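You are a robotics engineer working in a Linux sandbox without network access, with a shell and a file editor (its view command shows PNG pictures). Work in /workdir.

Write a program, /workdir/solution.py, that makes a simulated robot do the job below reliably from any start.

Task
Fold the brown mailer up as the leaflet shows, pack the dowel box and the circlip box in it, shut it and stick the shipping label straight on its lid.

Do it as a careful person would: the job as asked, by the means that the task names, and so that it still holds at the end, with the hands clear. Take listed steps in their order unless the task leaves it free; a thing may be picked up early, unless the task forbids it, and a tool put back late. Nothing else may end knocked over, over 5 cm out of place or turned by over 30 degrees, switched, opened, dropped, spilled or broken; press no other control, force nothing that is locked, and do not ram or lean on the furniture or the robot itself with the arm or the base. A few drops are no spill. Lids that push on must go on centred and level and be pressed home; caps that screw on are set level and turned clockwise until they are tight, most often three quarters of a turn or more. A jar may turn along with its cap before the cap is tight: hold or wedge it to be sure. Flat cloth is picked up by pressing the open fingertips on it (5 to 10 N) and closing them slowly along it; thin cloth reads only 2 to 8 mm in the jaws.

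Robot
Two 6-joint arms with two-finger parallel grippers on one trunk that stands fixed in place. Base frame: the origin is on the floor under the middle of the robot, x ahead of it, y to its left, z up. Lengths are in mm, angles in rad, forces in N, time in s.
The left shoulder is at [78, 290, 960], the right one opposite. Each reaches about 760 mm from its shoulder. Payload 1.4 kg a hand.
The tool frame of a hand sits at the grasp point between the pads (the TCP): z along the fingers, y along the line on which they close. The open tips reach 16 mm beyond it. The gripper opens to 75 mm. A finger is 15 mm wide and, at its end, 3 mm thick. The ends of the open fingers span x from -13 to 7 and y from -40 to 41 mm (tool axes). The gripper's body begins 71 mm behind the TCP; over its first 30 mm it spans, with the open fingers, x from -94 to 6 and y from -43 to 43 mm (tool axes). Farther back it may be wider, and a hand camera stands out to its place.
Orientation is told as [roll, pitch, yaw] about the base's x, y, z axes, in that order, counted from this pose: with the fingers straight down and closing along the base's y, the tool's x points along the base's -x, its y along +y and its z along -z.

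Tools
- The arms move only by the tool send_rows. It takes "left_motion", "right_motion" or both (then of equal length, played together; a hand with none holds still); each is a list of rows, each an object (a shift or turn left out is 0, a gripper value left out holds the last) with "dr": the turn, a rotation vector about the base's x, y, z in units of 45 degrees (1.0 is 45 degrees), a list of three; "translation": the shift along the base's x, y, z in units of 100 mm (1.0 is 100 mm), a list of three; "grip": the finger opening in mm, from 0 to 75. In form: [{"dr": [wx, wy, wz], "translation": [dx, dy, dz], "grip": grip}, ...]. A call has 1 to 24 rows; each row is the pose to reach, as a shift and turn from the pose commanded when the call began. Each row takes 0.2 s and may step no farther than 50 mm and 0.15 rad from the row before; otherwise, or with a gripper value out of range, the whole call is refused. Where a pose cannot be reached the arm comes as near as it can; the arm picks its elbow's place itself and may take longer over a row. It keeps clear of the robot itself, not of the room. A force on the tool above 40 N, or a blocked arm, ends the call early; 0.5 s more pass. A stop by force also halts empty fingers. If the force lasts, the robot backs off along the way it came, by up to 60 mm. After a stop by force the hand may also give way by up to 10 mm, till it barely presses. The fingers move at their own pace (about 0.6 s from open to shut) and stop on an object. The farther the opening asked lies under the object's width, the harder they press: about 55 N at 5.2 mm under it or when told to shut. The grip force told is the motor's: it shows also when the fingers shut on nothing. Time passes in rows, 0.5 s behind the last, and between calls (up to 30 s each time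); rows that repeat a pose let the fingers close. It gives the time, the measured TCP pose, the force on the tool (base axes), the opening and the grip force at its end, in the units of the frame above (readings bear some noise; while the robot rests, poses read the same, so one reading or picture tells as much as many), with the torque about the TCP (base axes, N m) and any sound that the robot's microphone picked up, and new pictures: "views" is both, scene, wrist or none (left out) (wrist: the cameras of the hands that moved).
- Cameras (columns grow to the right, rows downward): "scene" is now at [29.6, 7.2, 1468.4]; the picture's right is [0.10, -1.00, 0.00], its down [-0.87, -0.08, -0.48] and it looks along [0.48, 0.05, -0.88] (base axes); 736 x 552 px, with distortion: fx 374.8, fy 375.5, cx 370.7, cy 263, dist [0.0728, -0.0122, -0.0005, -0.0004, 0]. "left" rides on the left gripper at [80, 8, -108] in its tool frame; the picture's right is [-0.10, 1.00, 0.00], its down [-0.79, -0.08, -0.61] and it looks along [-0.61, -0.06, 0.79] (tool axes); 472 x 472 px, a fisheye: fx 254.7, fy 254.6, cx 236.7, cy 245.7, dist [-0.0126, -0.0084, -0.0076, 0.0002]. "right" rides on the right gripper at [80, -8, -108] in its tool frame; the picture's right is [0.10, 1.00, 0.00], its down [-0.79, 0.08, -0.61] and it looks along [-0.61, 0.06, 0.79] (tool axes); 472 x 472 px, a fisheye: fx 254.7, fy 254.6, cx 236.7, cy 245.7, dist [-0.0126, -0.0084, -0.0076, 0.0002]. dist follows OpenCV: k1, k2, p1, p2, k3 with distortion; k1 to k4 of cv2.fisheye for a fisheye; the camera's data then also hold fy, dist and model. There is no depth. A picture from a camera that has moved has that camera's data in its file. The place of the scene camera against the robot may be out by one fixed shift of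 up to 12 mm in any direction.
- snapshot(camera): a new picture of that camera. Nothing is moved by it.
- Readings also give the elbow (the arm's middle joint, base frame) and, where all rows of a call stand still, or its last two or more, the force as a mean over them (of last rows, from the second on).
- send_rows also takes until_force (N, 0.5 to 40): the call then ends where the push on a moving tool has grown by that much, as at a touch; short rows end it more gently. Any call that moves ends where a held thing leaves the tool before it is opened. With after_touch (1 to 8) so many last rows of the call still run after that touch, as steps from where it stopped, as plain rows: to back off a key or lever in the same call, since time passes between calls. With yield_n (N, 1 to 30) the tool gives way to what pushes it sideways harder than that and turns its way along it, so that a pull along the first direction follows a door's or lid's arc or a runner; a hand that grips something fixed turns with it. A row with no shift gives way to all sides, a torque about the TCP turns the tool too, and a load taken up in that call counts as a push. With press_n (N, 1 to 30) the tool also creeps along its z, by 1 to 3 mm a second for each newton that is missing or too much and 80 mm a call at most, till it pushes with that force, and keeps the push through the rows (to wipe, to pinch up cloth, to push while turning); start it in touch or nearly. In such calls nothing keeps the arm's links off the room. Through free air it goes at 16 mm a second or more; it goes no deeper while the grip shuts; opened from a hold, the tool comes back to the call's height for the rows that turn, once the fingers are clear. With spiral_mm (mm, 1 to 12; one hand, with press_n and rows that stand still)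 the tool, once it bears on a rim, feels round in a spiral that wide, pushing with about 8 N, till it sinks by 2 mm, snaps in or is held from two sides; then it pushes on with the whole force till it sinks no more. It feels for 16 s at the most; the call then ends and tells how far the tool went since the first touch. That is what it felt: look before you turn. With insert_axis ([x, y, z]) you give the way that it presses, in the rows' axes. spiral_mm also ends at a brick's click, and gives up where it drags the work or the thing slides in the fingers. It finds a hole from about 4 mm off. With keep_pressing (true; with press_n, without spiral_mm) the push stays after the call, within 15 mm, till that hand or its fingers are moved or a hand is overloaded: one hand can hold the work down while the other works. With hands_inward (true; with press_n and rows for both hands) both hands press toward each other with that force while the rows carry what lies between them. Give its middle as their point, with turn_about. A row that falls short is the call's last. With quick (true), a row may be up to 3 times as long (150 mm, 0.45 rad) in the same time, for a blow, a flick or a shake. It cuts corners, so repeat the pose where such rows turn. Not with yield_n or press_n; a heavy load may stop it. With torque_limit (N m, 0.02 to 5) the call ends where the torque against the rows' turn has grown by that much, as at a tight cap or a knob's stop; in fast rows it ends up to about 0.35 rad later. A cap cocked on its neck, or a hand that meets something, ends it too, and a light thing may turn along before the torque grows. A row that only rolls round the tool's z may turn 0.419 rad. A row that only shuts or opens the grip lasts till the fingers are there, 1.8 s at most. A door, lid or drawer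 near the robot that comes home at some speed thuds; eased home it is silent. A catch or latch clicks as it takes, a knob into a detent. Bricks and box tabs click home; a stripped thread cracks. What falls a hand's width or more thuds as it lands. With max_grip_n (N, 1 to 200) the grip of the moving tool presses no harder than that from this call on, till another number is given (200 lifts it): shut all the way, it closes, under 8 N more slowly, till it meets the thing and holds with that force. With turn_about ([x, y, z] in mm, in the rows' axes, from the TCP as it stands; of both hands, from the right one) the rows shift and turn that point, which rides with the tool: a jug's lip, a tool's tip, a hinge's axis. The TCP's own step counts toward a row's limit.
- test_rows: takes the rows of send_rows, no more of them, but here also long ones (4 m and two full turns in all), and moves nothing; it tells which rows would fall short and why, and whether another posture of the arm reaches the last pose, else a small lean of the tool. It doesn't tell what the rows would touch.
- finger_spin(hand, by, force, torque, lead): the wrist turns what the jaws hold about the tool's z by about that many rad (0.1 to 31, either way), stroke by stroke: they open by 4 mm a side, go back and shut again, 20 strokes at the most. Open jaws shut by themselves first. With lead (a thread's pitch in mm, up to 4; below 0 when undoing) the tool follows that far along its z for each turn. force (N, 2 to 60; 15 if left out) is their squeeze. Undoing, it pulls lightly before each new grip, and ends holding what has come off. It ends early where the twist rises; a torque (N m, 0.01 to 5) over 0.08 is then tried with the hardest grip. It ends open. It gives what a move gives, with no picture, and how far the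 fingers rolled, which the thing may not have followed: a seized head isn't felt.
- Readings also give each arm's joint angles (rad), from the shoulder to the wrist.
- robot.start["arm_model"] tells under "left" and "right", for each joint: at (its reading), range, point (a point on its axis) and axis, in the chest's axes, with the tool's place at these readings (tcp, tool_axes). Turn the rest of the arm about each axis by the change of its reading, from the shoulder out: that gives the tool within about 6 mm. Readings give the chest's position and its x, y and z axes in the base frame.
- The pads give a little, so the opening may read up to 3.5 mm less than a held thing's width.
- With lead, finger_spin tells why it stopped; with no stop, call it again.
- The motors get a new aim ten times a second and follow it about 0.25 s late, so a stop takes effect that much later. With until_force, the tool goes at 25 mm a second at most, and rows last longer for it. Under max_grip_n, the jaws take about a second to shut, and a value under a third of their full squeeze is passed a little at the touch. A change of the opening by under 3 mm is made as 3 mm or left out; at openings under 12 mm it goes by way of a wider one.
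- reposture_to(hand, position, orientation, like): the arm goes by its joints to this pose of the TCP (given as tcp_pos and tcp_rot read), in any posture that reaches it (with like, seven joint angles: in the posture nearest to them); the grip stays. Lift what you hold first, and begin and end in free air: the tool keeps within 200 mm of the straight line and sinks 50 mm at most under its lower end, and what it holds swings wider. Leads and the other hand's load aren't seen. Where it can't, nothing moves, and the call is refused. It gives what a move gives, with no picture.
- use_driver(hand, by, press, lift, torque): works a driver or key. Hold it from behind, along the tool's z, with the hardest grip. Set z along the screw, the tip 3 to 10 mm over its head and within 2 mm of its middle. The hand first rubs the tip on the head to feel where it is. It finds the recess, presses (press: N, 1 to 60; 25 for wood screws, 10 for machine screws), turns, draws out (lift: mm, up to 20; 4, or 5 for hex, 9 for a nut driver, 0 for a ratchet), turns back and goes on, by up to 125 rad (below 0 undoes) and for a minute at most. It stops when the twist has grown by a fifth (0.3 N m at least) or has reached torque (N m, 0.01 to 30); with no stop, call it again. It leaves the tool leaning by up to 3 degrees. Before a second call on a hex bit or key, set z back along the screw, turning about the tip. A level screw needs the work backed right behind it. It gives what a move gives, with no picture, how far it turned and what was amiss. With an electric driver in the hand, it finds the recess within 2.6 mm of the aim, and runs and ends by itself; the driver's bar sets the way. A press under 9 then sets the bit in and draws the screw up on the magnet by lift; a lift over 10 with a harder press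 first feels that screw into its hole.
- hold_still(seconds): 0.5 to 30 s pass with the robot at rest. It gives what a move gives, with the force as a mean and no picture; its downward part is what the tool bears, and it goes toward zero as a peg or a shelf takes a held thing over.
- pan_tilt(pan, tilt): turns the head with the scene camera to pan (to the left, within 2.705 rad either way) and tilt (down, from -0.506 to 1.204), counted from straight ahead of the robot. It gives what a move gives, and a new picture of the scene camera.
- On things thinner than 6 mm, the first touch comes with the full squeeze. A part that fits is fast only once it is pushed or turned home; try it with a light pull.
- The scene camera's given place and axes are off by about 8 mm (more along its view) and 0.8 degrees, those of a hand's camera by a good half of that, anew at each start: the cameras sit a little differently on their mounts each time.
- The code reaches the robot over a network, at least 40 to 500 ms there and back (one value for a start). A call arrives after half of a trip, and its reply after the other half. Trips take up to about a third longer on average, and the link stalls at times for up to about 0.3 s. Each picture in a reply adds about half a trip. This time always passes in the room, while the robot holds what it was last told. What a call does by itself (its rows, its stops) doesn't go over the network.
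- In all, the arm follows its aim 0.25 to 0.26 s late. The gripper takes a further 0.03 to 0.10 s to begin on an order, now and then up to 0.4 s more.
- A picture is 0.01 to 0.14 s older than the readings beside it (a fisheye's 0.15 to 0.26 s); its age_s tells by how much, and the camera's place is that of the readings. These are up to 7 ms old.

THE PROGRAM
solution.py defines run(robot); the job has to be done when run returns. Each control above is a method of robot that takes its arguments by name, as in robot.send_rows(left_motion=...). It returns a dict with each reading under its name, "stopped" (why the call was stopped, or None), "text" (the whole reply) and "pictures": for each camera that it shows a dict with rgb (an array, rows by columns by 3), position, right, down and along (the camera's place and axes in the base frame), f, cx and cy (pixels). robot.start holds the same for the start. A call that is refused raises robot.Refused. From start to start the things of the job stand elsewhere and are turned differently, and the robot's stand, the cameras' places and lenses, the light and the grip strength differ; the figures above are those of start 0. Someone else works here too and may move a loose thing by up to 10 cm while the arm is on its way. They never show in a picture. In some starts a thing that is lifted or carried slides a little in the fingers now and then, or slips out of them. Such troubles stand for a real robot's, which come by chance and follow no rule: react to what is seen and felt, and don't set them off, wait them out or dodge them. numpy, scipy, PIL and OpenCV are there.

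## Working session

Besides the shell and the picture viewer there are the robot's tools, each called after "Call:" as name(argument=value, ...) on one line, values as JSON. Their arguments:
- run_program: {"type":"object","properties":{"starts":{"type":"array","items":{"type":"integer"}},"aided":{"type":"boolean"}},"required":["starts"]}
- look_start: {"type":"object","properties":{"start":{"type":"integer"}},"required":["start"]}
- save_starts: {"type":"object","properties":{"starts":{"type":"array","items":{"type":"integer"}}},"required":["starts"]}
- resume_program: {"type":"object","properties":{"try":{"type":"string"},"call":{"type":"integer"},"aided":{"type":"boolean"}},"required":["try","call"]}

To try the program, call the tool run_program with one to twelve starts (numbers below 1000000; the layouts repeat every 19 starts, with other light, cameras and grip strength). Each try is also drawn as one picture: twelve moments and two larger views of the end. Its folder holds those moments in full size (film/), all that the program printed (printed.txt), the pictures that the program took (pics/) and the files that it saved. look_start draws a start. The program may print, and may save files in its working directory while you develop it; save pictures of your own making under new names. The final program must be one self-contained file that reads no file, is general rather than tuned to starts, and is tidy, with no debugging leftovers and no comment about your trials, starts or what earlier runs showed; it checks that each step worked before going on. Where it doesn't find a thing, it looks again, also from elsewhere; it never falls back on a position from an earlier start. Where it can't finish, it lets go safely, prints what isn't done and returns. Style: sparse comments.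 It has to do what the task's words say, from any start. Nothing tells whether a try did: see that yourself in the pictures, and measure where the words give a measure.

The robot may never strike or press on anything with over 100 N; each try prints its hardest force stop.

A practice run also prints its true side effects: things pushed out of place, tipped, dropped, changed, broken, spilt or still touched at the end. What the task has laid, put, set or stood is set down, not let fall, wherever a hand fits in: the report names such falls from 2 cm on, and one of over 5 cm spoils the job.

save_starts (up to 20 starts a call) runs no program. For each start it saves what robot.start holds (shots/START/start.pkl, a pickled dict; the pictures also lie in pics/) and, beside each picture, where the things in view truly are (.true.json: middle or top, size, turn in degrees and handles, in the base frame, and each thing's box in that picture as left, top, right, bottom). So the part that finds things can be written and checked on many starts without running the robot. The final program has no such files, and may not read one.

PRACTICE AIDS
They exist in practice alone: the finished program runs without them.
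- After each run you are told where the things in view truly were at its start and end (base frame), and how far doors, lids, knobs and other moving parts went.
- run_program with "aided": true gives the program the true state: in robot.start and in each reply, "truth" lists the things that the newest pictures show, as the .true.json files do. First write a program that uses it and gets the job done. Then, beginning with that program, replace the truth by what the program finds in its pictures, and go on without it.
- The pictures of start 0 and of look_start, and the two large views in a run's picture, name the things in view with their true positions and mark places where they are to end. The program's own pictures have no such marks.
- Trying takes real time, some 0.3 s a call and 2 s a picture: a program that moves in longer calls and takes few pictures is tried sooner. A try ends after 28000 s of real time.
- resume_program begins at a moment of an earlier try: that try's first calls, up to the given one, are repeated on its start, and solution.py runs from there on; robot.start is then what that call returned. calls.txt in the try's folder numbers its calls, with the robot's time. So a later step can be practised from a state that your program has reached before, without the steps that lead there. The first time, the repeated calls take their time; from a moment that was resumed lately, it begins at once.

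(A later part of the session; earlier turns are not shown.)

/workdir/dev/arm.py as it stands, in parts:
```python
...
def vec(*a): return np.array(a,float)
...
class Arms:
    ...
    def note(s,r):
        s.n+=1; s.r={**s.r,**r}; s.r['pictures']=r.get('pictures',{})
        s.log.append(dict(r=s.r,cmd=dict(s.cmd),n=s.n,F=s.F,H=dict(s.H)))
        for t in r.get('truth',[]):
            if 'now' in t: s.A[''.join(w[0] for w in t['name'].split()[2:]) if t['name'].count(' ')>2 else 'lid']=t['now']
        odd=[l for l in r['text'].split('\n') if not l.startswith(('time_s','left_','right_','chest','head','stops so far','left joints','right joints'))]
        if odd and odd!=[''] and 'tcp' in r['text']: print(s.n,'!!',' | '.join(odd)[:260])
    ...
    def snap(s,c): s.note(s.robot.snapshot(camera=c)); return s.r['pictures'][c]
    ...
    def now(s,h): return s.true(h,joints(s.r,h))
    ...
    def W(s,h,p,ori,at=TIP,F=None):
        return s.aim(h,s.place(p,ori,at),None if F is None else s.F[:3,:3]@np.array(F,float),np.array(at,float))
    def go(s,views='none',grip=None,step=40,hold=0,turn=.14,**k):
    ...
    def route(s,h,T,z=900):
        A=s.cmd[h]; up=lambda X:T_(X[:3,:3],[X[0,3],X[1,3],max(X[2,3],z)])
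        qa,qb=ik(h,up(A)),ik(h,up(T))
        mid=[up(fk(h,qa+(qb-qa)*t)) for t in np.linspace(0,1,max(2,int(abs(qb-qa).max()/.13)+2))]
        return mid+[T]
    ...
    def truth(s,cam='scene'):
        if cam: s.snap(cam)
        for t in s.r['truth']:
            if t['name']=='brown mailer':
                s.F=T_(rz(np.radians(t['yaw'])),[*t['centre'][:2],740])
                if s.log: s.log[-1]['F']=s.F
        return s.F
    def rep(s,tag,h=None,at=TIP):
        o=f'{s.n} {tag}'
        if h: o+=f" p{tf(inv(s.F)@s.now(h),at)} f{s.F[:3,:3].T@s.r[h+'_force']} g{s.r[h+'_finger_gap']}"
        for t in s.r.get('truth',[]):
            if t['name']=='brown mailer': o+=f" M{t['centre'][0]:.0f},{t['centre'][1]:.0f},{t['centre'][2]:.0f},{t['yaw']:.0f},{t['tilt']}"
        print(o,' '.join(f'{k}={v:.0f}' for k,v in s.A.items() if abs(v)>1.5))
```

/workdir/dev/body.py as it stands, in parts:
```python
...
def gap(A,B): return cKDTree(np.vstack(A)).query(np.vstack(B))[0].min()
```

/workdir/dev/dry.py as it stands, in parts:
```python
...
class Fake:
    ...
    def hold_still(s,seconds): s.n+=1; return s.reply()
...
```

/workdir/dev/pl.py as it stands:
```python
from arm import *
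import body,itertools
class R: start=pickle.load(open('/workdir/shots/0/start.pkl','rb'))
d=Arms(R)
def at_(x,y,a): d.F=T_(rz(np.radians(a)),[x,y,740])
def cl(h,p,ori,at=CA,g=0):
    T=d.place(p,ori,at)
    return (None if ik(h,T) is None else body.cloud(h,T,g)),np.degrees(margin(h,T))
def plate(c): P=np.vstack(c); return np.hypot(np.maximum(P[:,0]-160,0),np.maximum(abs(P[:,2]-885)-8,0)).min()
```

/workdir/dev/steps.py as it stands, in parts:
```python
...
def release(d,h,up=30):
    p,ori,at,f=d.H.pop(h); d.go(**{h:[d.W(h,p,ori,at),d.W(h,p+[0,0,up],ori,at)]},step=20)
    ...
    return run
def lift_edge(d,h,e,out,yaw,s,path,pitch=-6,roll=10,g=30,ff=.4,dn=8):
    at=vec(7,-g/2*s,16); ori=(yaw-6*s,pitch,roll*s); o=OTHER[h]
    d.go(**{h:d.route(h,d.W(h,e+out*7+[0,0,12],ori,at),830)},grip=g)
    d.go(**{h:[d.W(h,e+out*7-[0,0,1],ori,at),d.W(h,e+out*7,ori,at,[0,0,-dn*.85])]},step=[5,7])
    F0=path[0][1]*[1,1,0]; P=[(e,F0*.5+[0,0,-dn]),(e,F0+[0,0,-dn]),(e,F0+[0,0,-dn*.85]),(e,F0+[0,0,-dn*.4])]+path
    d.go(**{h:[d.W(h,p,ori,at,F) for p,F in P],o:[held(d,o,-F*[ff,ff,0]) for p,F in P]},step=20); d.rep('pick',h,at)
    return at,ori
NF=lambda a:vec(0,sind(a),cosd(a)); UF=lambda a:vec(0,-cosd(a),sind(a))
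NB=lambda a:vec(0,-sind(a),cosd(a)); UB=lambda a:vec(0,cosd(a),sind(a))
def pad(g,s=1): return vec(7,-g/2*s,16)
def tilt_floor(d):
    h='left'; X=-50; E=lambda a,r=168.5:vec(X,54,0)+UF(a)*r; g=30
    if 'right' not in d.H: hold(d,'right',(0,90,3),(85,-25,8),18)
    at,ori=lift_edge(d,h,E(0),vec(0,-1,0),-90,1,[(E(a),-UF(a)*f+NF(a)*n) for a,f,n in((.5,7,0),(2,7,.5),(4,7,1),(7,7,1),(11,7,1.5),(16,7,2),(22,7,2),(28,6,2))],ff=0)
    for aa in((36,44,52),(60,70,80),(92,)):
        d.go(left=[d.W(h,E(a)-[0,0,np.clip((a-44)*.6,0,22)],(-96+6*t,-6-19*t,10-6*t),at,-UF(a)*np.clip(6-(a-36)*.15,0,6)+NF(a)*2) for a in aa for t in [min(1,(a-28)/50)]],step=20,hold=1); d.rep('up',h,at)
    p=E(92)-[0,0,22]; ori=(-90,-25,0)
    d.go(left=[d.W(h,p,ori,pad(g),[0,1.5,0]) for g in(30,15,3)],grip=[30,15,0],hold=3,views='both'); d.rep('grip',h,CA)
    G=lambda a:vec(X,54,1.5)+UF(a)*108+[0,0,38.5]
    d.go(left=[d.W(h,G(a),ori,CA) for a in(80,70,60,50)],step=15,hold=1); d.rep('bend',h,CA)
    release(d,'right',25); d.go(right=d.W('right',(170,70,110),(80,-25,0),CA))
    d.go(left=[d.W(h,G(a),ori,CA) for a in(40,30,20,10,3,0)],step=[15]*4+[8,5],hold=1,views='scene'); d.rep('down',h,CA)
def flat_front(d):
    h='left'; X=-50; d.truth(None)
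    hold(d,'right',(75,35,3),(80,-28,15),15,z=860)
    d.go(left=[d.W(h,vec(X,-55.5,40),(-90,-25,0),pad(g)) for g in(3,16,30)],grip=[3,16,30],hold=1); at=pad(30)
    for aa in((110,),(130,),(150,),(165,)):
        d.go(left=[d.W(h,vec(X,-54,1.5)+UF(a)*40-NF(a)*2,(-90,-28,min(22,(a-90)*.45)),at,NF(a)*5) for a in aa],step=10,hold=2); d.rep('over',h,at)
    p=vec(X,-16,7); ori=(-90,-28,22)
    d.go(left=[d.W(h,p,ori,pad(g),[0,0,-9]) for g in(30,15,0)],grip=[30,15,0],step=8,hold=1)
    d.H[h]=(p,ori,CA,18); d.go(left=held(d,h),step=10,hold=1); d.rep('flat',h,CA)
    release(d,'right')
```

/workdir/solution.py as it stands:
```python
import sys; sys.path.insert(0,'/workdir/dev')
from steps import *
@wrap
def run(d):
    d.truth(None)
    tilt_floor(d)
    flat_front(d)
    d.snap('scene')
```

```bash
cd /workdir/dev; cat > /tmp/q.py <<'E'
import sys; sys.path.insert(0,'/workdir/dev')
from pl import *
from steps import UF,NF,pad
at_(380,52,-100)
X=-50
E=lambda a,r=168.5:vec(X,54,0)+UF(a)*r
for lp in(-25,-35):
  L=[cl('left',E(a)-[0,0,np.clip((a-44)*.6,0,22)],(-96+6*t,-6+(lp+6)*t,10-6*t),pad(30),30) for a in(28,44,60,80,92) for t in [min(1,(a-28)/40)]]
  print(lp,[round(m) for c,m in L])
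  for hx in(0,20,40):
    for ori in((85,-25,8),(85,-33,8),(85,-33,20),(85,-33,-8),(70,-33,0),(100,-33,8)):
        c,m=cl('right',(hx,92,3),ori)
        if c is None: print(hx,ori,'x'); continue
        P=tf(inv(d.F),np.vstack(c)); 
        print(hx,ori,round(m),[round(body.gap(c,l[0])) for l in L],'minY',P[P[:,2]<170,1].min().round(),'low',P[len(body.FING)*2:,2].min().round())
E
python /tmp/q.py
```

```text
-25 [49, 48, 42, 35, 30]
0 (85, -25, 8) 33 [61, 52, 36, 4, 1] minY 57.0 low 64.0
0 (85, -33, 8) 49 [74, 65, 51, 13, 3] minY 56.0 low 45.0
0 (85, -33, 20) 22 [89, 91, 76, 29, 13] minY 76.0 low 37.0
0 (85, -33, -8) 67 [38, 36, 14, 1, 1] minY 30.0 low 45.0
0 (70, -33, 0) 64 [44, 39, 22, 1, 1] minY 18.0 low 49.0
0 (100, -33, 8) 34 [76, 72, 54, 16, 1] minY 55.0 low 45.0
20 (85, -25, 8) 41 [73, 63, 49, 15, 3] minY 57.0 low 64.0
20 (85, -33, 8) 54 [85, 77, 64, 27, 18] minY 56.0 low 45.0
20 (85, -33, 20) 31 [101, 101, 84, 37, 29] minY 76.0 low 37.0
20 (85, -33, -8) 70 [49, 49, 31, 9, 0] minY 30.0 low 45.0
20 (70, -33, 0) 69 [56, 53, 36, 12, 0] minY 18.0 low 49.0
20 (100, -33, 8) 41 [88, 83, 59, 33, 16] minY 55.0 low 45.0
40 (85, -25, 8) 48 [84, 74, 63, 30, 15] minY 57.0 low 64.0
40 (85, -33, 8) 59 [97, 90, 72, 43, 36] minY 56.0 low 45.0
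40 (85, -33, 20) 37 [113, 114, 91, 52, 46] minY 76.0 low 37.0
40 (85, -33, -8) 72 [61, 62, 50, 18, 7] minY 30.0 low 45.0
40 (70, -33, 0) 71 [68, 68, 52, 27, 10] minY 18.0 low 49.0
40 (100, -33, 8) 45 [100, 95, 70, 49, 35] minY 55.0 low 45.0
-35 [49, 49, 45, 39, 33]
0 (85, -25, 8) 33 [61, 60, 47, 10, 1] minY 57.0 low 64.0
0 (85, -33, 8) 49 [74, 74, 61, 16, 15] minY 56.0 low 45.0
0 (85, -33, 20) 22 [89, 102, 81, 30, 16] minY 76.0 low 37.0
0 (85, -33, -8) 67 [38, 41, 27, 10, 1] minY 30.0 low 45.0
0 (70, -33, 0) 64 [44, 48, 32, 9, 1] minY 18.0 low 49.0
0 (100, -33, 8) 34 [76, 80, 54, 20, 17] minY 55.0 low 45.0
20 (85, -25, 8) 41 [73, 71, 60, 20, 13] minY 57.0 low 64.0
20 (85, -33, 8) 54 [85, 87, 65, 30, 29] minY 56.0 low 45.0
20 (85, -33, 20) 31 [101, 113, 84, 40, 32] minY 76.0 low 37.0
20 (85, -33, -8) 70 [49, 53, 41, 19, 4] minY 30.0 low 45.0
20 (70, -33, 0) 69 [56, 61, 49, 22, 13] minY 18.0 low 49.0
20 (100, -33, 8) 41 [88, 92, 60, 36, 32] minY 55.0 low 45.0
40 (85, -25, 8) 48 [84, 83, 68, 34, 30] minY 57.0 low 64.0
40 (85, -33, 8) 59 [97, 101, 73, 47, 45] minY 56.0 low 45.0
40 (85, -33, 20) 37 [113, 122, 92, 55, 49] minY 76.0 low 37.0
40 (85, -33, -8) 72 [61, 66, 52, 34, 25] minY 30.0 low 45.0
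40 (70, -33, 0) 71 [68, 74, 66, 38, 29] minY 18.0 low 49.0
40 (100, -33, 8) 45 [100, 99, 72, 52, 48] minY 55.0 low 45.0
```

```bash
cd /workdir; sed -i "s/hold(d,'right',(0,90,3),(85,-25,8),18)/hold(d,'right',(15,92,3),(88,-33,18),18)/; s/h='left'; X=-50;/h='left'; X=-45;/; s/(-96+6\*t,-6-19\*t,10-6\*t)/(-96+6*t,-6-26*t,10-6*t)/; s/t in \[min(1,(a-28)\/50)\]/t in [min(1,(a-28)\/42)]/; s/ori=(-90,-25,0)/ori=(-90,-32,0)/; s/(-90,-25,0),pad(g)/(-90,-32,0),pad(g)/" dev/steps.py; python dev/dry.py 032 5
```

```text
restored 0.0 5 /workdir/runs/032_start0/cmd.pkl
real 8
dry ok 31 calls 40 s
```

Call:
resume_program(try="032_start0", call=5, aided=true)

```text
start 0: the program ran to its end; ended at 67 s after 26 calls; force stops 0; side effects: mb mailer is still touched; picture: runs/036_start0/film.png
truly, at the start (base frame, mm): brown mailer middle [323.0, 43.0, 741.0], turned -91.0 degrees; dowel box middle [564.0, -256.0, 748.0], turned -102.0 degrees; brown mailer inside top [327.0, 42.0, 743.0], turned -91.0 degrees; circlip box middle [464.0, -216.0, 749.0], turned -3.0 degrees; shipping label middle [511.0, 326.0, 815.0], turned -60.0 degrees; brown mailer left outer wall middle [325.0, 162.0, 741.0], turned to -0.0 degrees (shut 90.0, open 0.0); brown mailer left wall top middle [326.0, 195.0, 741.0], turned to 0.0 degrees (shut 90.0, open 0.0); brown mailer left front ear middle [242.0, 153.0, 741.0], turned to -0.0 degrees (shut 90.0, open 0.0); brown mailer left inner wall middle [326.0, 229.0, 741.0], turned to 0.0 degrees (shut 90.0, open 0.0); brown mailer left back ear middle [408.0, 150.0, 741.0], turned to 0.0 degrees (shut 90.0, open 0.0); brown mailer front wall middle [239.0, 44.0, 741.0], turned to 0.0 degrees (shut 90.0, open 0.0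); brown mailer back wall middle [408.0, 41.0, 741.0], turned to -0.0 degrees (shut 90.0, open 0.0); brown mailer left lid wing middle [493.0, 139.0, 741.0], turned to 0.0 degrees (shut 90.0, open 0.0); brown mailer lid middle [491.0, 40.0, 741.0], turned to -0.0 degrees (shut 90.0, open 0.0); brown mailer right front ear middle [238.0, -65.0, 741.0], turned to -0.0 degrees (shut 90.0, open 0.0); brown mailer right outer wall middle [321.0, -76.0, 741.0], turned to -0.0 degrees (shut 90.0, open 0.0)
truly, at the end (base frame, mm): brown mailer middle [381.0, 52.0, 741.0], turned -101.0 degrees; dowel box middle [564.0, -256.0, 748.0], turned -102.0 degrees; brown mailer inside top [385.0, 52.0, 743.0], turned -101.0 degrees; circlip box middle [464.0, -216.0, 749.0], turned -3.0 degrees; shipping label middle [511.0, 326.0, 815.0], turned -60.0 degrees; brown mailer right back ear middle [442.0, -70.0, 742.0], turned to 0.1 degrees (shut 90.0, open 0.0); brown mailer right outer wall middle [359.0, -64.0, 742.0], turned to 0.2 degrees (shut 90.0, open 0.0); brown mailer left outer wall middle [404.0, 169.0, 742.0], turned to 0.0 degrees (shut 90.0, open 0.0); brown mailer front wall middle [299.0, 68.0, 741.0], turned to 0.0 degrees (shut 90.0, open 0.0); brown mailer left front ear middle [320.0, 175.0, 741.0], turned to 0.0 degrees (shut 90.0, open 0.0); brown mailer right wall top middle [352.0, -98.0, 742.0], turned to 0.2 degrees (shut 90.0, open 0.0); brown mailer back wall middle [464.0, 36.0, 742.0], turned to 0.6 degrees (shut 90.0, open 0.0); brown mailer left wall top middle [410.0, 202.0, 742.0], turned to 0.4 degrees (shut 90.0, open 0.0); brown mailer right inner wall middle [346.0, -130.0, 742.0], turned to -0.0 degrees (shut 90.0, open 0.0); brown mailer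 left back ear middle [483.0, 143.0, 742.0], turned to 0.1 degrees (shut 90.0, open 0.0); brown mailer right front ear middle [279.0, -39.0, 742.0], turned to 0.0 degrees (shut 90.0, open 0.0)
truly, parts that move: brown mailer left outer wall turns from 90 (shut) to 0 (open) degrees: -0 at the start, -0 to 0.1 on the way, 0 at the end; brown mailer left wall top turns from 90 (shut) to 0 (open) degrees: 0 at the start, 0 to 0.5 on the way, 0.4 at the end; brown mailer left front ear turns from 90 (shut) to 0 (open) degrees: -0 at the start, -0 to -0 on the way, 0 at the end; brown mailer left inner wall turns from 90 (shut) to 0 (open) degrees: 0 at the start, 0 to 0 on the way, -0 at the end; brown mailer left back ear turns from 90 (shut) to 0 (open) degrees: 0 at the start, 0 to 0.1 on the way, 0.1 at the end; brown mailer front wall turns from 90 (shut) to 0 (open) degrees: 0 at the start, -0.2 to 0 on the way, 0 at the end; brown mailer back wall turns from 90 (shut) to 0 (open) degrees: -0 at the start, -0 to 0.7 on the way, 0.6 at the end; brown mailer left lid wing turns from 90 (shut) to 0 (open) degrees: 0 at the start, 0 to 0.1 on the way, 0.1 at the end
restored 0.0 5 /workdir/runs/032_start0/cmd.pkl
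8 hold -4.0 p[20.2 93.5 -3.1] f[ 0.2 -1.2 18.7] g0.0 M380,52,742,-100,0 
11 pick p[-35.2 -63.2  89.8] f[ 1.  -0.3  0.1] g30.0 M381,52,742,-101,1 
12 up p[-43.9 -27.  132.5] f[ 0.2 -1.7  0.2] g30.0 M381,52,742,-101,1 
13 up p[-44.3  39.  149.9] f[-0.1 -1.8 -0.9] g30.0 M381,52,742,-101,1 
14 up p[-45.9  73.1 151.5] f[ 0.2 -1.6 -0.8] g30.0 M381,52,742,-101,1 
15 grip p[-46.   71.6 145. ] f[-0.2  1.7 -1.2] g0.0 M381,52,742,-101,1 
16 bend p[-46.  -14.4 121.2] f[0.6 0.3 0.4] g0.0 M381,52,742,-101,1 
19 down p[-44.4 -53.1  41.1] f[ 0.3 -0.5  0.9] g0.0 M381,52,742,-101,1 
22 hold 2.2 p[78.6 37.8  1. ] f[ 0.8  0.3 13.8] g0.0 M381,52,742,-101,0 
24 over p[-47.   -8.1  49.4] f[ 0.  -0.2 -0.7] g30.0 M381,52,742,-101,0 
25 over p[-48.4 -10.1  36.7] f[-0.   1.1  0. ] g30.0 M381,52,741,-101,0 
26 over p[-50.1 -16.   21.5] f[-0.6 -0.4  0.1] g30.0 M381,52,741,-101,0 
27 over p[-52.2 -23.8   5.1] f[ 0.3  0.3 -0.1] g30.0 M381,52,741,-101,0 
29 flat p[-54.5 -25.2   0.8] f[-1.7 -2.  19.7] g0.0 M381,52,741,-101,0 
real 57
```

```bash
cd /workdir; cat > solution.py <<'E'
import sys; sys.path.insert(0,'/workdir/dev')
from steps import *
@wrap
def run(d):
    h='left'; X=-45; E=lambda a,r=168.5:vec(X,54,0)+UF(a)*r; e=E(0); out=vec(0,-1,0); g=30; at=pad(g); dn=8
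    d.truth(None)
    d.go(left=d.route(h,d.W(h,e+out*7+[0,0,30],(-96,-6,10),at),830),grip=g)
    def st():
        p=tf(inv(d.F)@d.now(h),at); F=d.F[:3,:3].T@d.r[h+"_force"]; return p,f'({p[1]:.1f},{p[2]:.1f} f{F[1]:.1f},{F[2]:.1f} b{d.A["bw"]:.1f} fw{d.A.get("fw",0):.1f}) '
    for ori,f in(((-96,-6,10),7),((-96,-6,0),7),((-92,3,5),7),((-96,-6,10),10),((-84,14,5),7)):
        d.truth(None)
        d.go(left=[d.W(h,e+out*7+[0,0,30],ori,at),d.W(h,e+out*7+[0,0,8],ori,at),d.W(h,e+out*7-[0,0,1],ori,at),d.W(h,e+out*7,ori,at,[0,0,-dn*.85])],step=[30,30,5,7],grip=g)
        F0=vec(0,f,0); P=[(e,F0*.5+[0,0,-dn]),(e,F0+[0,0,-dn]),(e,F0+[0,0,-dn*.85]),(e,F0+[0,0,-dn*.4])]+[(E(a),-UF(a)*f+NF(a)*n) for a,n in((.5,0),(2,.5),(4,1),(7,1),(11,1.5))]
        o=f'{ori} {f}: '+st()[1]
        for a,b in((0,3),(3,7),(7,9)):
            d.go(left=[d.W(h,p,ori,at,F) for p,F in P[a:b]],step=20); p,s=st(); o+=s
            if p[1]>-95: break
        for t in(1,2,4):
            if p[1]>-95: break
            d.note(d.robot.hold_still(seconds=t)); p,s=st(); o+=s
        print(o)
        d.go(left=[d.W(h,E(3),ori,at,F0*.5),d.W(h,e+out*7+[0,0,15],ori,at)] if p[1]<-95 else d.W(h,e+[0,0,35],ori,at),step=20)
E
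```

```text
(no output)
```

Call:
resume_program(try="036_start0", call=8, aided=true)

```text
start 0: the program ran to its end; ended at 101 s after 37 calls; force stops 0; side effects: mb mailer back is still touched; picture: runs/037_start0/film.png
truly, at the start (base frame, mm): brown mailer middle [323.0, 43.0, 741.0], turned -91.0 degrees; dowel box middle [564.0, -256.0, 748.0], turned -102.0 degrees; brown mailer inside top [327.0, 42.0, 743.0], turned -91.0 degrees; circlip box middle [464.0, -216.0, 749.0], turned -3.0 degrees; shipping label middle [511.0, 326.0, 815.0], turned -60.0 degrees; brown mailer left outer wall middle [325.0, 162.0, 741.0], turned to -0.0 degrees (shut 90.0, open 0.0); brown mailer left wall top middle [326.0, 195.0, 741.0], turned to 0.0 degrees (shut 90.0, open 0.0); brown mailer left front ear middle [242.0, 153.0, 741.0], turned to -0.0 degrees (shut 90.0, open 0.0); brown mailer left inner wall middle [326.0, 229.0, 741.0], turned to 0.0 degrees (shut 90.0, open 0.0); brown mailer left back ear middle [408.0, 150.0, 741.0], turned to 0.0 degrees (shut 90.0, open 0.0); brown mailer front wall middle [239.0, 44.0, 741.0], turned to 0.0 degrees (shut 90.0, open 0.0); brown mailer back wall middle [408.0, 41.0, 741.0], turned to -0.0 degrees (shut 90.0, open 0.0); brown mailer left lid wing middle [493.0, 139.0, 741.0], turned to 0.0 degrees (shut 90.0, open 0.0); brown mailer lid middle [491.0, 40.0, 741.0], turned to -0.0 degrees (shut 90.0, open 0.0); brown mailer right front ear middle [238.0, -65.0, 741.0], turned to -0.0 degrees (shut 90.0, open 0.0); brown mailer right outer wall middle [321.0, -76.0, 741.0], turned to -0.0 degrees (shut 90.0, open 0.0)
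truly, at the end (base frame, mm): brown mailer middle [386.0, 55.0, 741.0], turned -103.0 degrees; dowel box middle [564.0, -256.0, 748.0], turned -102.0 degrees; brown mailer inside top [390.0, 54.0, 743.0], turned -103.0 degrees; circlip box middle [464.0, -216.0, 749.0], turned -3.0 degrees; shipping label middle [511.0, 326.0, 815.0], turned -60.0 degrees; brown mailer back wall middle [469.0, 36.0, 741.0], turned to -0.0 degrees (shut 90.0, open 0.0); brown mailer front wall middle [304.0, 74.0, 742.0], turned to 1.1 degrees (shut 90.0, open 0.0); brown mailer lid middle [549.0, 18.0, 741.0], turned to 0.1 degrees (shut 90.0, open 0.0); brown mailer left front ear middle [329.0, 180.0, 742.0], turned to 0.0 degrees (shut 90.0, open 0.0); brown mailer right back ear middle [443.0, -69.0, 742.0], turned to 0.2 degrees (shut 90.0, open 0.0); brown mailer right lid wing middle [528.0, -79.0, 742.0], turned to 0.2 degrees (shut 90.0, open 0.0); brown mailer left back ear middle [491.0, 143.0, 742.0], turned to 0.1 degrees (shut 90.0, open 0.0); brown mailer left outer wall middle [412.0, 171.0, 742.0], turned to 0.1 degrees (shut 90.0, open 0.0); brown mailer left lid wing middle [572.0, 115.0, 742.0], turned to 0.1 degrees (shut 90.0, open 0.0); brown mailer right outer wall middle [360.0, -61.0, 742.0], turned to 0.3 degrees (shut 90.0, open 0.0); brown mailer tuck flap middle [627.0, 1.0, 742.0], turned to -0.0 degrees (shut 90.0, open 0.0)
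truly, parts that move: brown mailer left outer wall turns from 90 (shut) to 0 (open) degrees: -0 at the start, -0 to 0.1 on the way, 0.1 at the end; brown mailer left wall top turns from 90 (shut) to 0 (open) degrees: 0 at the start, 0 to 0.5 on the way, 0.5 at the end; brown mailer left front ear turns from 90 (shut) to 0 (open) degrees: -0 at the start, -0 to -0 on the way, 0 at the end; brown mailer left inner wall turns from 90 (shut) to 0 (open) degrees: 0 at the start, 0 to 0 on the way, -0 at the end; brown mailer left back ear turns from 90 (shut) to 0 (open) degrees: 0 at the start, 0 to 0.1 on the way, 0.1 at the end; brown mailer front wall turns from 90 (shut) to 0 (open) degrees: 0 at the start, 0 to 3.7 on the way, 1.1 at the end; brown mailer back wall turns from 90 (shut) to 0 (open) degrees: -0 at the start, -0 to 9.4 on the way, -0 at the end; brown mailer left lid wing turns from 90 (shut) to 0 (open) degrees: 0 at the start, 0 to 0.1 on the way, 0.1 at the end
restored 0.0 8 /workdir/runs/036_start0/cmd.pkl
(-96, -6, 10) 7: (-121.6,1.3 f-1.1,6.8 b0.0 fw0.0) (-111.2,1.3 f-7.7,8.1 b-0.0 fw-0.0) (-109.4,12.0 f-5.9,-0.6 b3.0 fw0.6) (-107.6,31.6 f-5.3,-1.1 b8.7 fw3.2) (-107.8,32.1 f-5.5,-1.9 b8.8 fw3.3) (-108.0,32.0 f-6.6,-0.1 b9.0 fw3.3) (-107.7,32.0 f-5.7,0.8 b9.0 fw3.3) 
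(-96, -6, 0) 7: (-119.4,2.8 f-1.1,7.7 b-0.0 fw-0.0) (-111.8,3.0 f-6.9,5.7 b-0.0 fw-0.0) (-66.6,21.0 f-0.1,-0.5 b-0.0 fw-0.0) 
(-92, 3, 5) 7: (-120.7,1.2 f0.4,7.2 b-0.0 fw-0.0) (-111.5,2.0 f-5.9,5.0 b-0.0 fw-0.0) (-110.3,11.2 f-5.2,-1.8 b2.7 fw0.5) (-108.2,30.5 f-7.1,-0.9 b8.4 fw3.2) (-107.9,30.9 f-6.0,-0.4 b8.5 fw3.3) (-107.9,30.9 f-6.6,0.2 b8.5 fw3.3) (-108.3,31.0 f-6.1,0.5 b8.5 fw3.3) 
(-96, -6, 10) 10: (-122.0,0.9 f-0.0,9.0 b-0.0 fw1.1) (-108.8,2.0 f-7.2,2.9 b0.0 fw0.7) (-105.8,13.7 f-7.8,-0.9 b3.8 fw0.7) (-103.8,32.8 f-7.7,-1.0 b9.3 fw3.6) (-103.3,33.1 f-7.6,-1.0 b9.3 fw3.6) (-103.3,33.1 f-8.4,-0.8 b9.3 fw3.7) (-103.3,33.1 f-8.6,0.6 b9.4 fw3.7) 
(-84, 14, 5) 7: (-121.8,3.6 f-0.7,9.6 b-0.0 fw-0.0) (-113.3,4.4 f-6.4,5.5 b-0.0 fw-0.0) (-112.6,11.8 f-6.1,-0.6 b2.3 fw0.0) (-110.6,30.8 f-8.0,-0.2 b7.6 fw2.7) (-110.6,30.8 f-6.4,-0.6 b7.7 fw2.7) (-110.6,30.8 f-7.1,-0.9 b7.7 fw2.7) (-110.3,30.8 f-6.8,0.1 b7.7 fw2.7) 
real 88
```

```bash
cd /workdir; python - <<'E'
s=open('dev/steps.py').read()
s=s.replace("""((.5,7,0),(2,7,.5),(4,7,1),(7,7,1),(11,7,1.5),(16,7,2),(22,7,2),(28,6,2))],ff=0)
""","""((.5,7,0),(2,7,.5),(4,7,1),(7,7,1),(11,7,1.5))],ff=0,roll=14)
    for a in(14,17,20,24,28):
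        d.go(left=d.W(h,E(a),ori,at,-UF(a)*7+NF(a)*2),step=10); d.rep(f'arc {E(a)}',h,at)
        if d.A['bw']<5: raise SystemExit
""").replace("-6-26*t,10-6*t","-6-26*t,14-10*t")
open('dev/steps.py','w').write(s)
E
cat > solution.py <<'E'
import sys; sys.path.insert(0,'/workdir/dev')
from steps import *
@wrap
def run(d):
    d.truth(None)
    tilt_floor(d)
    flat_front(d)
    d.snap('scene')
E
```

```text
(no output)
```

Call:
resume_program(try="036_start0", call=8, aided=true)

```text
start 0: the program ran to its end; ended at 29 s after 6 calls; force stops 0; side effects: mb mailer back is still touched; picture: runs/038_start0/film.png
truly, at the start (base frame, mm): brown mailer middle [323.0, 43.0, 741.0], turned -91.0 degrees; dowel box middle [564.0, -256.0, 748.0], turned -102.0 degrees; brown mailer inside top [327.0, 42.0, 743.0], turned -91.0 degrees; circlip box middle [464.0, -216.0, 749.0], turned -3.0 degrees; shipping label middle [511.0, 326.0, 815.0], turned -60.0 degrees; brown mailer left outer wall middle [325.0, 162.0, 741.0], turned to -0.0 degrees (shut 90.0, open 0.0); brown mailer left wall top middle [326.0, 195.0, 741.0], turned to 0.0 degrees (shut 90.0, open 0.0); brown mailer left front ear middle [242.0, 153.0, 741.0], turned to -0.0 degrees (shut 90.0, open 0.0); brown mailer left inner wall middle [326.0, 229.0, 741.0], turned to 0.0 degrees (shut 90.0, open 0.0); brown mailer left back ear middle [408.0, 150.0, 741.0], turned to 0.0 degrees (shut 90.0, open 0.0); brown mailer front wall middle [239.0, 44.0, 741.0], turned to 0.0 degrees (shut 90.0, open 0.0); brown mailer back wall middle [408.0, 41.0, 741.0], turned to -0.0 degrees (shut 90.0, open 0.0); brown mailer left lid wing middle [493.0, 139.0, 741.0], turned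 to 0.0 degrees (shut 90.0, open 0.0); brown mailer lid middle [491.0, 40.0, 741.0], turned to -0.0 degrees (shut 90.0, open 0.0); brown mailer right front ear middle [238.0, -65.0, 741.0], turned to -0.0 degrees (shut 90.0, open 0.0); brown mailer right outer wall middle [321.0, -76.0, 741.0], turned to -0.0 degrees (shut 90.0, open 0.0)
truly, at the end (base frame, mm): brown mailer middle [381.0, 52.0, 742.0], turned -101.0 degrees; brown mailer inside top [385.0, 52.0, 743.0], turned -101.0 degrees; circlip box middle [464.0, -216.0, 749.0], turned -3.0 degrees; shipping label middle [511.0, 326.0, 815.0], turned -60.0 degrees; brown mailer back wall middle [464.0, 37.0, 741.0], turned to 0.2 degrees (shut 90.0, open 0.0); brown mailer lid middle [546.0, 21.0, 742.0], turned to 0.2 degrees (shut 90.0, open 0.0); brown mailer right back ear middle [442.0, -70.0, 742.0], turned to 0.1 degrees (shut 90.0, open 0.0); brown mailer front wall middle [298.0, 68.0, 742.0], turned to -0.1 degrees (shut 90.0, open 0.0); brown mailer right lid wing middle [527.0, -77.0, 742.0], turned to 0.2 degrees (shut 90.0, open 0.0); brown mailer left front ear middle [320.0, 175.0, 742.0], turned to -0.0 degrees (shut 90.0, open 0.0); brown mailer left back ear middle [483.0, 144.0, 742.0], turned to 0.1 degrees (shut 90.0, open 0.0); brown mailer left lid wing middle [565.0, 119.0, 742.0], turned to 0.1 degrees (shut 90.0, open 0.0); brown mailer right outer wall middle [359.0, -64.0, 742.0], turned to 0.1 degrees (shut 90.0, open 0.0); brown mailer left outer wall middle [403.0, 169.0, 742.0], turned to 0.1 degrees (shut 90.0, open 0.0); brown mailer tuck flap middle [623.0, 6.0, 742.0], turned to 0.0 degrees (shut 90.0, open 0.0); brown mailer right front ear middle [279.0, -39.0, 742.0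], turned to -0.0 degrees (shut 90.0, open 0.0)
truly, parts that move: brown mailer left outer wall turns from 90 (shut) to 0 (open) degrees: -0 at the start, -0 to 0.1 on the way, 0.1 at the end; brown mailer left wall top turns from 90 (shut) to 0 (open) degrees: 0 at the start, 0 to 0.4 on the way, 0.4 at the end; brown mailer left front ear turns from 90 (shut) to 0 (open) degrees: -0 at the start, -0 to -0 on the way, -0 at the end; brown mailer left inner wall turns from 90 (shut) to 0 (open) degrees: 0 at the start, 0 to 0 on the way, 0 at the end; brown mailer left back ear turns from 90 (shut) to 0 (open) degrees: 0 at the start, 0 to 0.1 on the way, 0.1 at the end; brown mailer front wall turns from 90 (shut) to 0 (open) degrees: 0 at the start, -0.1 to 5.8 on the way, -0.1 at the end; brown mailer back wall turns from 90 (shut) to 0 (open) degrees: -0 at the start, -0 to 13.8 on the way, 0.2 at the end; brown mailer left lid wing turns from 90 (shut) to 0 (open) degrees: 0 at the start, 0 to 0.1 on the way, 0.1 at the end
restored 0.0 8 /workdir/runs/036_start0/cmd.pkl
11 pick p[ -43.5 -106.6   33. ] f[-0.3 -6.3 -1.2] g30.5 M382,52,750,-101,9 bw=9 fw=3
12 arc [ -45.  -109.5   40.8] p[ -43.4 -104.4   42.7] f[ 0.3 -7.1 -0.6] g30.7 M382,52,753,-101,12 bw=12 fw=5
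13 arc [ -45.  -107.1   49.3] p[ -44.4 -103.3   49.4] f[-0.  -6.7 -0.7] g30.5 M383,52,755,-101,14 bw=14 fw=6
14 arc [ -45.  -104.3   57.6] p[-31.3 -65.7  74. ] f[ 0.6 -1.4  0.2] g30.0 M381,52,742,-101,0 
real 13
```

```bash
cd /workdir; python - <<'E'
s=open('dev/steps.py').read()
a=s.index('def lift_edge'); b=s.index('NF=lambda')
s=s[:a]+'''def hook(d,h,E,U,N,yaw,s,a0,g=30,f=7,dn=8,p0=16,p1=-18,z=830):
    """E(a) edge point, U(a) outward, N(a) fold direction. Returns at, ori."""
    B=vec(-13,-g/2*s,13); ori=(yaw+7*s,p0,12*s); e=E(0); out=U(0)
    d.go(**{h:d.route(h,d.W(h,e+out*7+[0,0,12],ori,B),z)},grip=g)
    d.go(**{h:[d.W(h,e+out*7-[0,0,1],ori,B),d.W(h,e+out*7,ori,B,[0,0,-dn*.85])]},step=[5,7])
    F0=-out*f; P=[(e,F0*.5+[0,0,-dn]),(e,F0+[0,0,-dn]),(e,F0+[0,0,-dn*.85]),(e,F0+[0,0,-dn*.4])]+[(E(a0*t),-U(a0*t)*f+N(a0*t)*t) for t in(.1,.35,.65,1)]
    d.go(**{h:[d.W(h,p,ori,B,F) for p,F in P]},step=20); d.rep('pick',h,B)
    p,F=P[-1]; O=[(yaw+7*s-5*s*t,p0+(p1-p0)*t,(12+4*t)*s) for t in(.2,.4,.6,.8,1)]+[(yaw-4*s,p1,16*s),(yaw-9*s,p1,16*s)]
    d.go(**{h:[d.W(h,p,o,B,F) for o in O]},step=20); d.rep('walk',h,B)
    return vec(7,-g/2*s,7),O[-1]
'''+s[b:]
a=s.index('    at,ori=lift_edge'); b=s.index('    p=E(92)')
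s=s[:a]+'''    at,ori=hook(d,h,E,UF,NF,-90,1,6.5)
    for aa in((10,14),(18,),(22,28),(36,44,52),(60,70,80),(92,)):
        d.go(left=[d.W(h,E(a)-[0,0,np.clip((a-30)*.3,0,13)],(-99+9*t,-18-14*t,16-12*t),at,-UF(a)*np.interp(a,(10,25,50,80),(6,4,3,0))+NF(a)*2) for a in aa for t in [np.clip((a-28)/42,0,1)]],step=20,hold=1); d.rep('up',h,at)
        if d.A['bw']<5: return 1
'''+s[b:]
open('dev/steps.py','w').write(s)
E
sed -i 's/^    tilt_floor(d)/    if tilt_floor(d): return/' solution.py; python dev/dry.py 036 8 2>&1 | tail -5
```

```text
       ~~~~~~~~~~^^^
  File "/workdir/dev/steps.py", line 50, in tilt_floor
    if d.A['bw']<5: return 1
       ~~~^^^^^^
KeyError: 'bw'
```

```bash
cd /workdir; sed -i "s/if d.A\['bw'\]<5/if d.A.get('bw',9)<5/" dev/steps.py; python dev/dry.py 036 8 2>&1 | tail -5
```

```text
restored 0.0 8 /workdir/runs/036_start0/cmd.pkl
DRY call 21: hands gap 56 body height -7 plate 99
real 6
dry ok 35 calls 40 s
```

Call:
resume_program(try="036_start0", call=8, aided=true)

```text
start 0: the program ran to its end; ended at 73 s after 27 calls; force stops 0; side effects: mb mailer front is still touched; picture: runs/039_start0/film.png
truly, at the start (base frame, mm): brown mailer middle [323.0, 43.0, 741.0], turned -91.0 degrees; dowel box middle [564.0, -256.0, 748.0], turned -102.0 degrees; brown mailer inside top [327.0, 42.0, 743.0], turned -91.0 degrees; circlip box middle [464.0, -216.0, 749.0], turned -3.0 degrees; shipping label middle [511.0, 326.0, 815.0], turned -60.0 degrees; brown mailer left outer wall middle [325.0, 162.0, 741.0], turned to -0.0 degrees (shut 90.0, open 0.0); brown mailer left wall top middle [326.0, 195.0, 741.0], turned to 0.0 degrees (shut 90.0, open 0.0); brown mailer left front ear middle [242.0,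 153.0, 741.0], turned to -0.0 degrees (shut 90.0, open 0.0); brown mailer left inner wall middle [326.0, 229.0, 741.0], turned to 0.0 degrees (shut 90.0, open 0.0); brown mailer left back ear middle [408.0, 150.0, 741.0], turned to 0.0 degrees (shut 90.0, open 0.0); brown mailer front wall middle [239.0, 44.0, 741.0], turned to 0.0 degrees (shut 90.0, open 0.0); brown mailer back wall middle [408.0, 41.0, 741.0], turned to -0.0 degrees (shut 90.0, open 0.0); brown mailer left lid wing middle [493.0, 139.0, 741.0], turned to 0.0 degrees (shut 90.0, open 0.0); brown mailer lid middle [491.0, 40.0, 741.0], turned to -0.0 degrees (shut 90.0, open 0.0); brown mailer right front ear middle [238.0, -65.0, 741.0], turned to -0.0 degrees (shut 90.0, open 0.0); brown mailer right outer wall middle [321.0, -76.0, 741.0], turned to -0.0 degrees (shut 90.0, open 0.0)
truly, at the end (base frame, mm): brown mailer middle [400.0, 54.0, 741.0], turned -109.0 degrees; dowel box middle [564.0, -256.0, 748.0], turned -102.0 degrees; brown mailer inside top [403.0, 53.0, 743.0], turned -109.0 degrees; circlip box middle [464.0, -216.0, 749.0], turned -3.0 degrees; shipping label middle [511.0, 326.0, 815.0], turned -60.0 degrees; brown mailer front wall middle [374.0, 62.0, 754.0], turned to 155.1 degrees (shut 90.0, open 0.0); brown mailer left front ear middle [397.0, 158.0, 772.0], turned to -57.2 degrees (shut 90.0, open 0.0); brown mailer left outer wall middle [437.0, 167.0, 742.0], turned to 0.2 degrees (shut 90.0, open 0.0); brown mailer back wall middle [480.0, 27.0, 743.0], turned to 2.3 degrees (shut 90.0, open 0.0); brown mailer right back ear middle [444.0, -76.0, 743.0], turned to 1.2 degrees (shut 90.0, open 0.0); brown mailer right front ear middle [334.0, -27.0, 772.0],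 turned to -57.2 degrees (shut 90.0, open 0.0); brown mailer left wall top middle [448.0, 199.0, 742.0], turned to 0.3 degrees (shut 90.0, open 0.0); brown mailer left back ear middle [513.0, 130.0, 743.0], turned to 0.4 degrees (shut 90.0, open 0.0); brown mailer right outer wall middle [362.0, -59.0, 742.0], turned to 0.1 degrees (shut 90.0, open 0.0); brown mailer right wall top middle [351.0, -91.0, 742.0], turned to 0.2 degrees (shut 90.0, open 0.0); brown mailer lid middle [558.0, 0.0, 743.0], turned to -2.7 degrees (shut 90.0, open 0.0)
truly, parts that move: brown mailer left outer wall turns from 90 (shut) to 0 (open) degrees: -0 at the start, -0 to 0.9 on the way, 0.2 at the end; brown mailer left wall top turns from 90 (shut) to 0 (open) degrees: 0 at the start, 0 to 0.4 on the way, 0.3 at the end; brown mailer left front ear turns from 90 (shut) to 0 (open) degrees: -0 at the start, -60.3 to -0 on the way, -57.2 at the end; brown mailer left inner wall turns from 90 (shut) to 0 (open) degrees: 0 at the start, 0 to 0 on the way, -0 at the end; brown mailer left back ear turns from 90 (shut) to 0 (open) degrees: 0 at the start, 0 to 0.4 on the way, 0.4 at the end; brown mailer front wall turns from 90 (shut) to 0 (open) degrees: 0 at the start, -3 to 155.6 on the way, 155.1 at the end; brown mailer back wall turns from 90 (shut) to 0 (open) degrees: -0 at the start, -0 to 93.1 on the way, 2.3 at the end; brown mailer left lid wing turns from 90 (shut) to 0 (open) degrees: 0 at the start, 0 to 0.1 on the way, 0.1 at the end
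restored 0.0 8 /workdir/runs/036_start0/cmd.pkl
11 pick p[ -43.1 -109.3   18.5] f[-0.6 -5.  -0.6] g30.5 M381,52,746,-101,5 bw=5
12 walk p[ -47.1 -111.3   19.3] f[-0.4 -6.4  0. ] g30.7 M382,53,745,-101,3 bw=3
13 up p[ -55.8 -108.3   39.1] f[-1.8 -3.5 -0.5] g30.2 M382,53,751,-101,10 bw=10 fw=3
14 up p[ -55.6 -105.9   49.5] f[-0.9 -4.1 -0.6] g30.2 M383,53,754,-101,13 bw=13 fw=5
15 up p[-54.5 -96.3  75.9] f[-1.  -3.2 -1.1] g30.2 M386,52,763,-101,23 bw=22 fw=6
16 up p[-50.  -56.1 125.7] f[-1.6 -4.8  1.8] g30.2 M398,50,781,-101,46 bw=46 fw=6
17 up p[-44.8  28.6 155.9] f[ 0.7 -3.8 -0.6] g30.0 M425,44,795,-101,79 bw=79 fw=5
18 up p[-44.5  64.1 158.7] f[ 0.7 -4.  -0.3] g30.0 M437,42,795,-101,92 bw=92 fw=5
19 grip p[-42.3  63.5 150.5] f[1.1 0.1 2.4] g2.4 M438,42,795,-101,93 bw=93 fw=-3
20 bend p[-41.9   3.9 139.6] f[ 0.5 -0.7  6.5] g2.4 M412,47,791,-101,65 bw=64 fw=18
23 down p[-42.5 -52.9  45. ] f[-0.1 -0.3  3.5] g2.4 M382,53,742,-100,1 bw=3 fw=88
26 hold 2.8 p[79.2 37.5  0.3] f[ 0.4  0.9 14.1] g0.0 M382,53,742,-100,1 bw=3 fw=88 lid=-3
28 over p[-51.3 -35.9  39.4] f[-1.3 -1.5  0.7] g30.7 M391,56,742,-106,0 bw=2 fw=98 lid=-3
29 over p[-50.1 -26.1  34. ] f[-1.8 -1.9  3.6] g30.5 M391,56,741,-106,0 bw=2 fw=115 lid=-3
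30 over p[-49.9 -17.1  26.6] f[-1.4 -2.3  6.6] g30.5 M391,56,741,-106,0 bw=2 fw=135 lid=-3
31 over p[-49.7 -14.7  23.3] f[-3.2 -4.8 13.8] g30.2 M391,56,741,-106,0 bw=2 fw=142 lfe=-13 lid=-3 rfe=-13
33 !! stopped in row 6 (left hand): the arm was blocked (hand on something outside); the commanded pose is now the measured one
33 flat p[-47.9  19.4  26.9] f[-0.3 -0.4  2.5] g0.0 M400,54,741,-109,0 bw=2 fw=155 lfe=-60 lid=-3 rfe=-60
real 71
```

View /workdir/runs/039_start0/film.png

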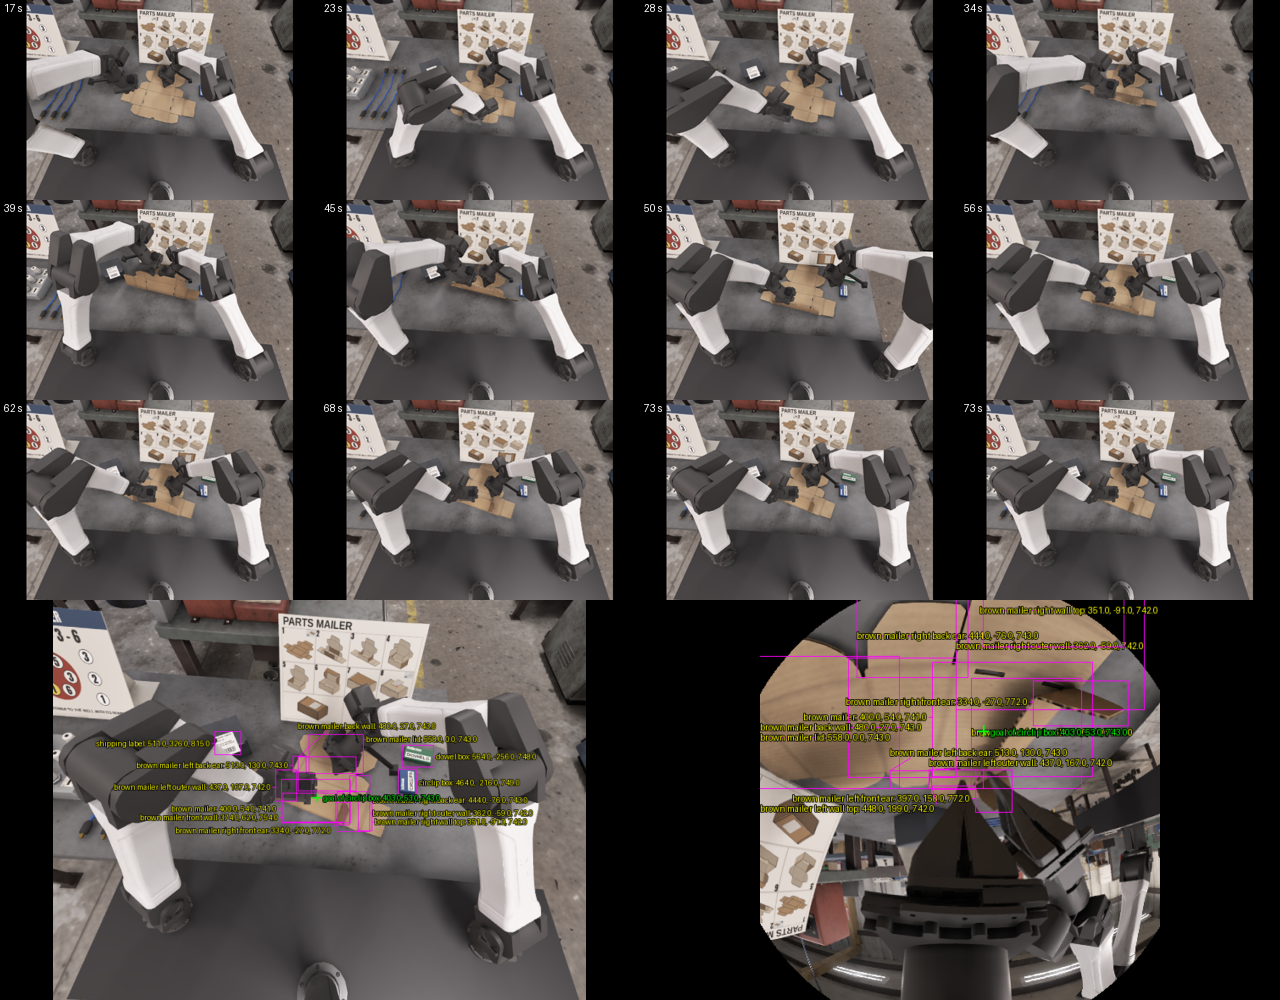

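```bash
cd /workdir; cat > solution.py <<'E'
import sys; sys.path.insert(0,'/workdir/dev')
from steps import *
@wrap
def run(d):
    h='left'; X=-45
    release(d,'right',25); d.go(right=[d.W('right',(170,110,130),(80,-25,0),CA),d.W('right',(280,20,200),(60,-10,0),CA)])
    G=lambda a:vec(X,54,1.5)+UF(a)*146.5
    for aa in((105,120),(135,),(145,),(152,),(135,115,95),(80,),(70,),(60,)):
        d.go(left=[d.W(h,G(a),(-90,np.interp(a,(90,150),(-32,-20)),90-a),CA,NF(a)*np.interp(a,(100,135,145),(0,2,3))*(aa[0]<=aa[-1])+[0,0,-2]) for a in aa],step=15,hold=1,views='scene' if aa[0]==152 else 'none'); d.rep(f'a{aa[-1]}',h,CA)
    d.go(left=d.W(h,G(60)+[0,0,60],(-90,-32,30),CA),hold=3,views='scene'); d.rep('lift',h,CA)
    d.go(left=d.W(h,G(60)+[0,0,120],(-90,-32,30),CA),hold=3,views='scene'); d.rep('lift',h,CA)
E
python dev/dry.py 039 19 2>&1 | tail -8
```

```text
               ~~~^^^^^^^^^^^^^^^^^^^^^^^^^^^^^^^^^^^^^^^^^^^^^^^^^^^^^^^^^^^^^^^^^^^^^^^^^^^^^^^^^^^^^^^^^^^^^^^^^^^^^^^^^^^^^^^^^^^^^^^^
  File "/workdir/dev/arm.py", line 52, in W
    return s.aim(h,s.place(p,ori,at),None if F is None else s.F[:3,:3]@np.array(F,float),np.array(at,float))
           ~~~~~^^^^^^^^^^^^^^^^^^^^^^^^^^^^^^^^^^^^^^^^^^^^^^^^^^^^^^^^^^^^^^^^^^^^^^^^^^^^^^^^^^^^^^^^^^^^
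  File "/workdir/dev/arm.py", line 39, in aim
    assert q is not None,('unreach',h,T[:3,3])
           ^^^^^^^^^^^^^
AssertionError: ('unreach', 'left', array([482.7,  81. , 899.9]))
```

```bash
cd /workdir; cat > solution.py <<'E'
import sys; sys.path.insert(0,'/workdir/dev')
from steps import *
@wrap
def run(d):
    h='left'; X=-45; d.truth(None)
    d.go(right=d.W('right',(280,20,200),(60,-10,0),CA))
    G=lambda a,r=43:vec(X,-54,1.5)+UF(a)*r
    O=lambda a:(-90,np.interp(a,(90,150),(-32,-25)),90-a)
    for aa in((105,120),(135,),(143,),(150,),(156,),(135,115,95,80)):
        d.go(left=[d.W(h,G(a),O(a),CA,[0,0,-np.interp(a,(90,130,145),(2,4,8))]) for a in aa],step=15,hold=1,views='scene' if aa[0]==156 else 'none'); d.rep(f'a{aa[-1]}',h,CA)
    for a in(80,70,62,54,46):
        d.go(left=[d.W(h,G(a),O(a),CA,[0,0,-2])],grip=0,step=15,hold=3); d.rep(f'back {a}',h,CA)
        d.go(left=[d.W(h,G(a),O(a),CA)],grip=40,step=15,hold=3); d.rep(f'free',h,CA)
E
python dev/dry.py 039 23 2>&1 | tail -8
```

```text
               ~~~^^^^^^^^^^^^^^^^^^^^^^^^^^^^^^^^^^^^^^^^^^^^^^^^^^^^^^^^^
  File "/workdir/dev/arm.py", line 52, in W
    return s.aim(h,s.place(p,ori,at),None if F is None else s.F[:3,:3]@np.array(F,float),np.array(at,float))
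           ~~~~~^^^^^^^^^^^^^^^^^^^^^^^^^^^^^^^^^^^^^^^^^^^^^^^^^^^^^^^^^^^^^^^^^^^^^^^^^^^^^^^^^^^^^^^^^^^^
  File "/workdir/dev/arm.py", line 39, in aim
    assert q is not None,('unreach',h,T[:3,3])
           ^^^^^^^^^^^^^
AssertionError: ('unreach', 'left', array([382.7,  96.4, 779.1]))
```

```bash
cd /workdir; cat > /tmp/q.py <<'E'
import sys; sys.path.insert(0,'/workdir/dev')
from pl import *
from steps import UF,NF,pad
for M in((380,52,-100),(380,52,-90),(380,100,-90),(340,100,-90),(380,100,-75),(380,50,-75),(380,50,-60),(380,100,-60)):
  at_(*M); o=f'{M} '
  for pit in(-15,-30,-45):
    o+=f' p{pit}:'
    for a in(120,135,145,155):
        c,m=cl('left',vec(-60,-54,1.5)+UF(a)*43,(-90,pit,90-a))
        o+=' x' if c is None else f' {m:.0f}/{tf(inv(d.F),np.vstack(c))[len(body.FING)*2:,2].min():.0f}'
  print(o)
E
python /tmp/q.py
```

```text
(380, 52, -100)  p-15: 9/91 -28/62 x x p-30: 10/70 -23/43 x x p-45: 6/36 -27/13 x x
(380, 52, -90)  p-15: 15/91 -13/62 x x p-30: 20/70 -9/43 x x p-45: 19/36 -11/13 x x
(380, 100, -90)  p-15: 16/91 -9/62 x x p-30: 18/70 -8/43 -31/22 x p-45: 12/36 -12/13 -33/-6 x
(340, 100, -90)  p-15: 23/91 2/62 -14/40 -38/3 p-30: 25/70 2/43 -14/22 -34/-1 p-45: 13/36 -2/13 -17/-6 -35/-26
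(380, 100, -75)  p-15: 27/91 4/62 -15/40 x p-30: 33/70 7/43 -12/22 -38/-1 p-45: 31/36 6/13 -13/-6 -35/-26
(380, 50, -75)  p-15: 27/91 3/62 -18/40 x p-30: 37/70 10/43 -12/22 x p-45: 36/36 11/13 -11/-6 x
(380, 50, -60)  p-15: 41/91 21/62 4/40 -18/9 p-30: 47/70 32/43 12/22 -12/-1 p-45: 37/36 29/13 15/-6 -11/-26
(380, 100, -60)  p-15: 39/91 18/62 2/40 -17/6 p-30: 47/70 26/43 7/22 -13/-1 p-45: 36/36 29/13 7/-6 -14/-26
```

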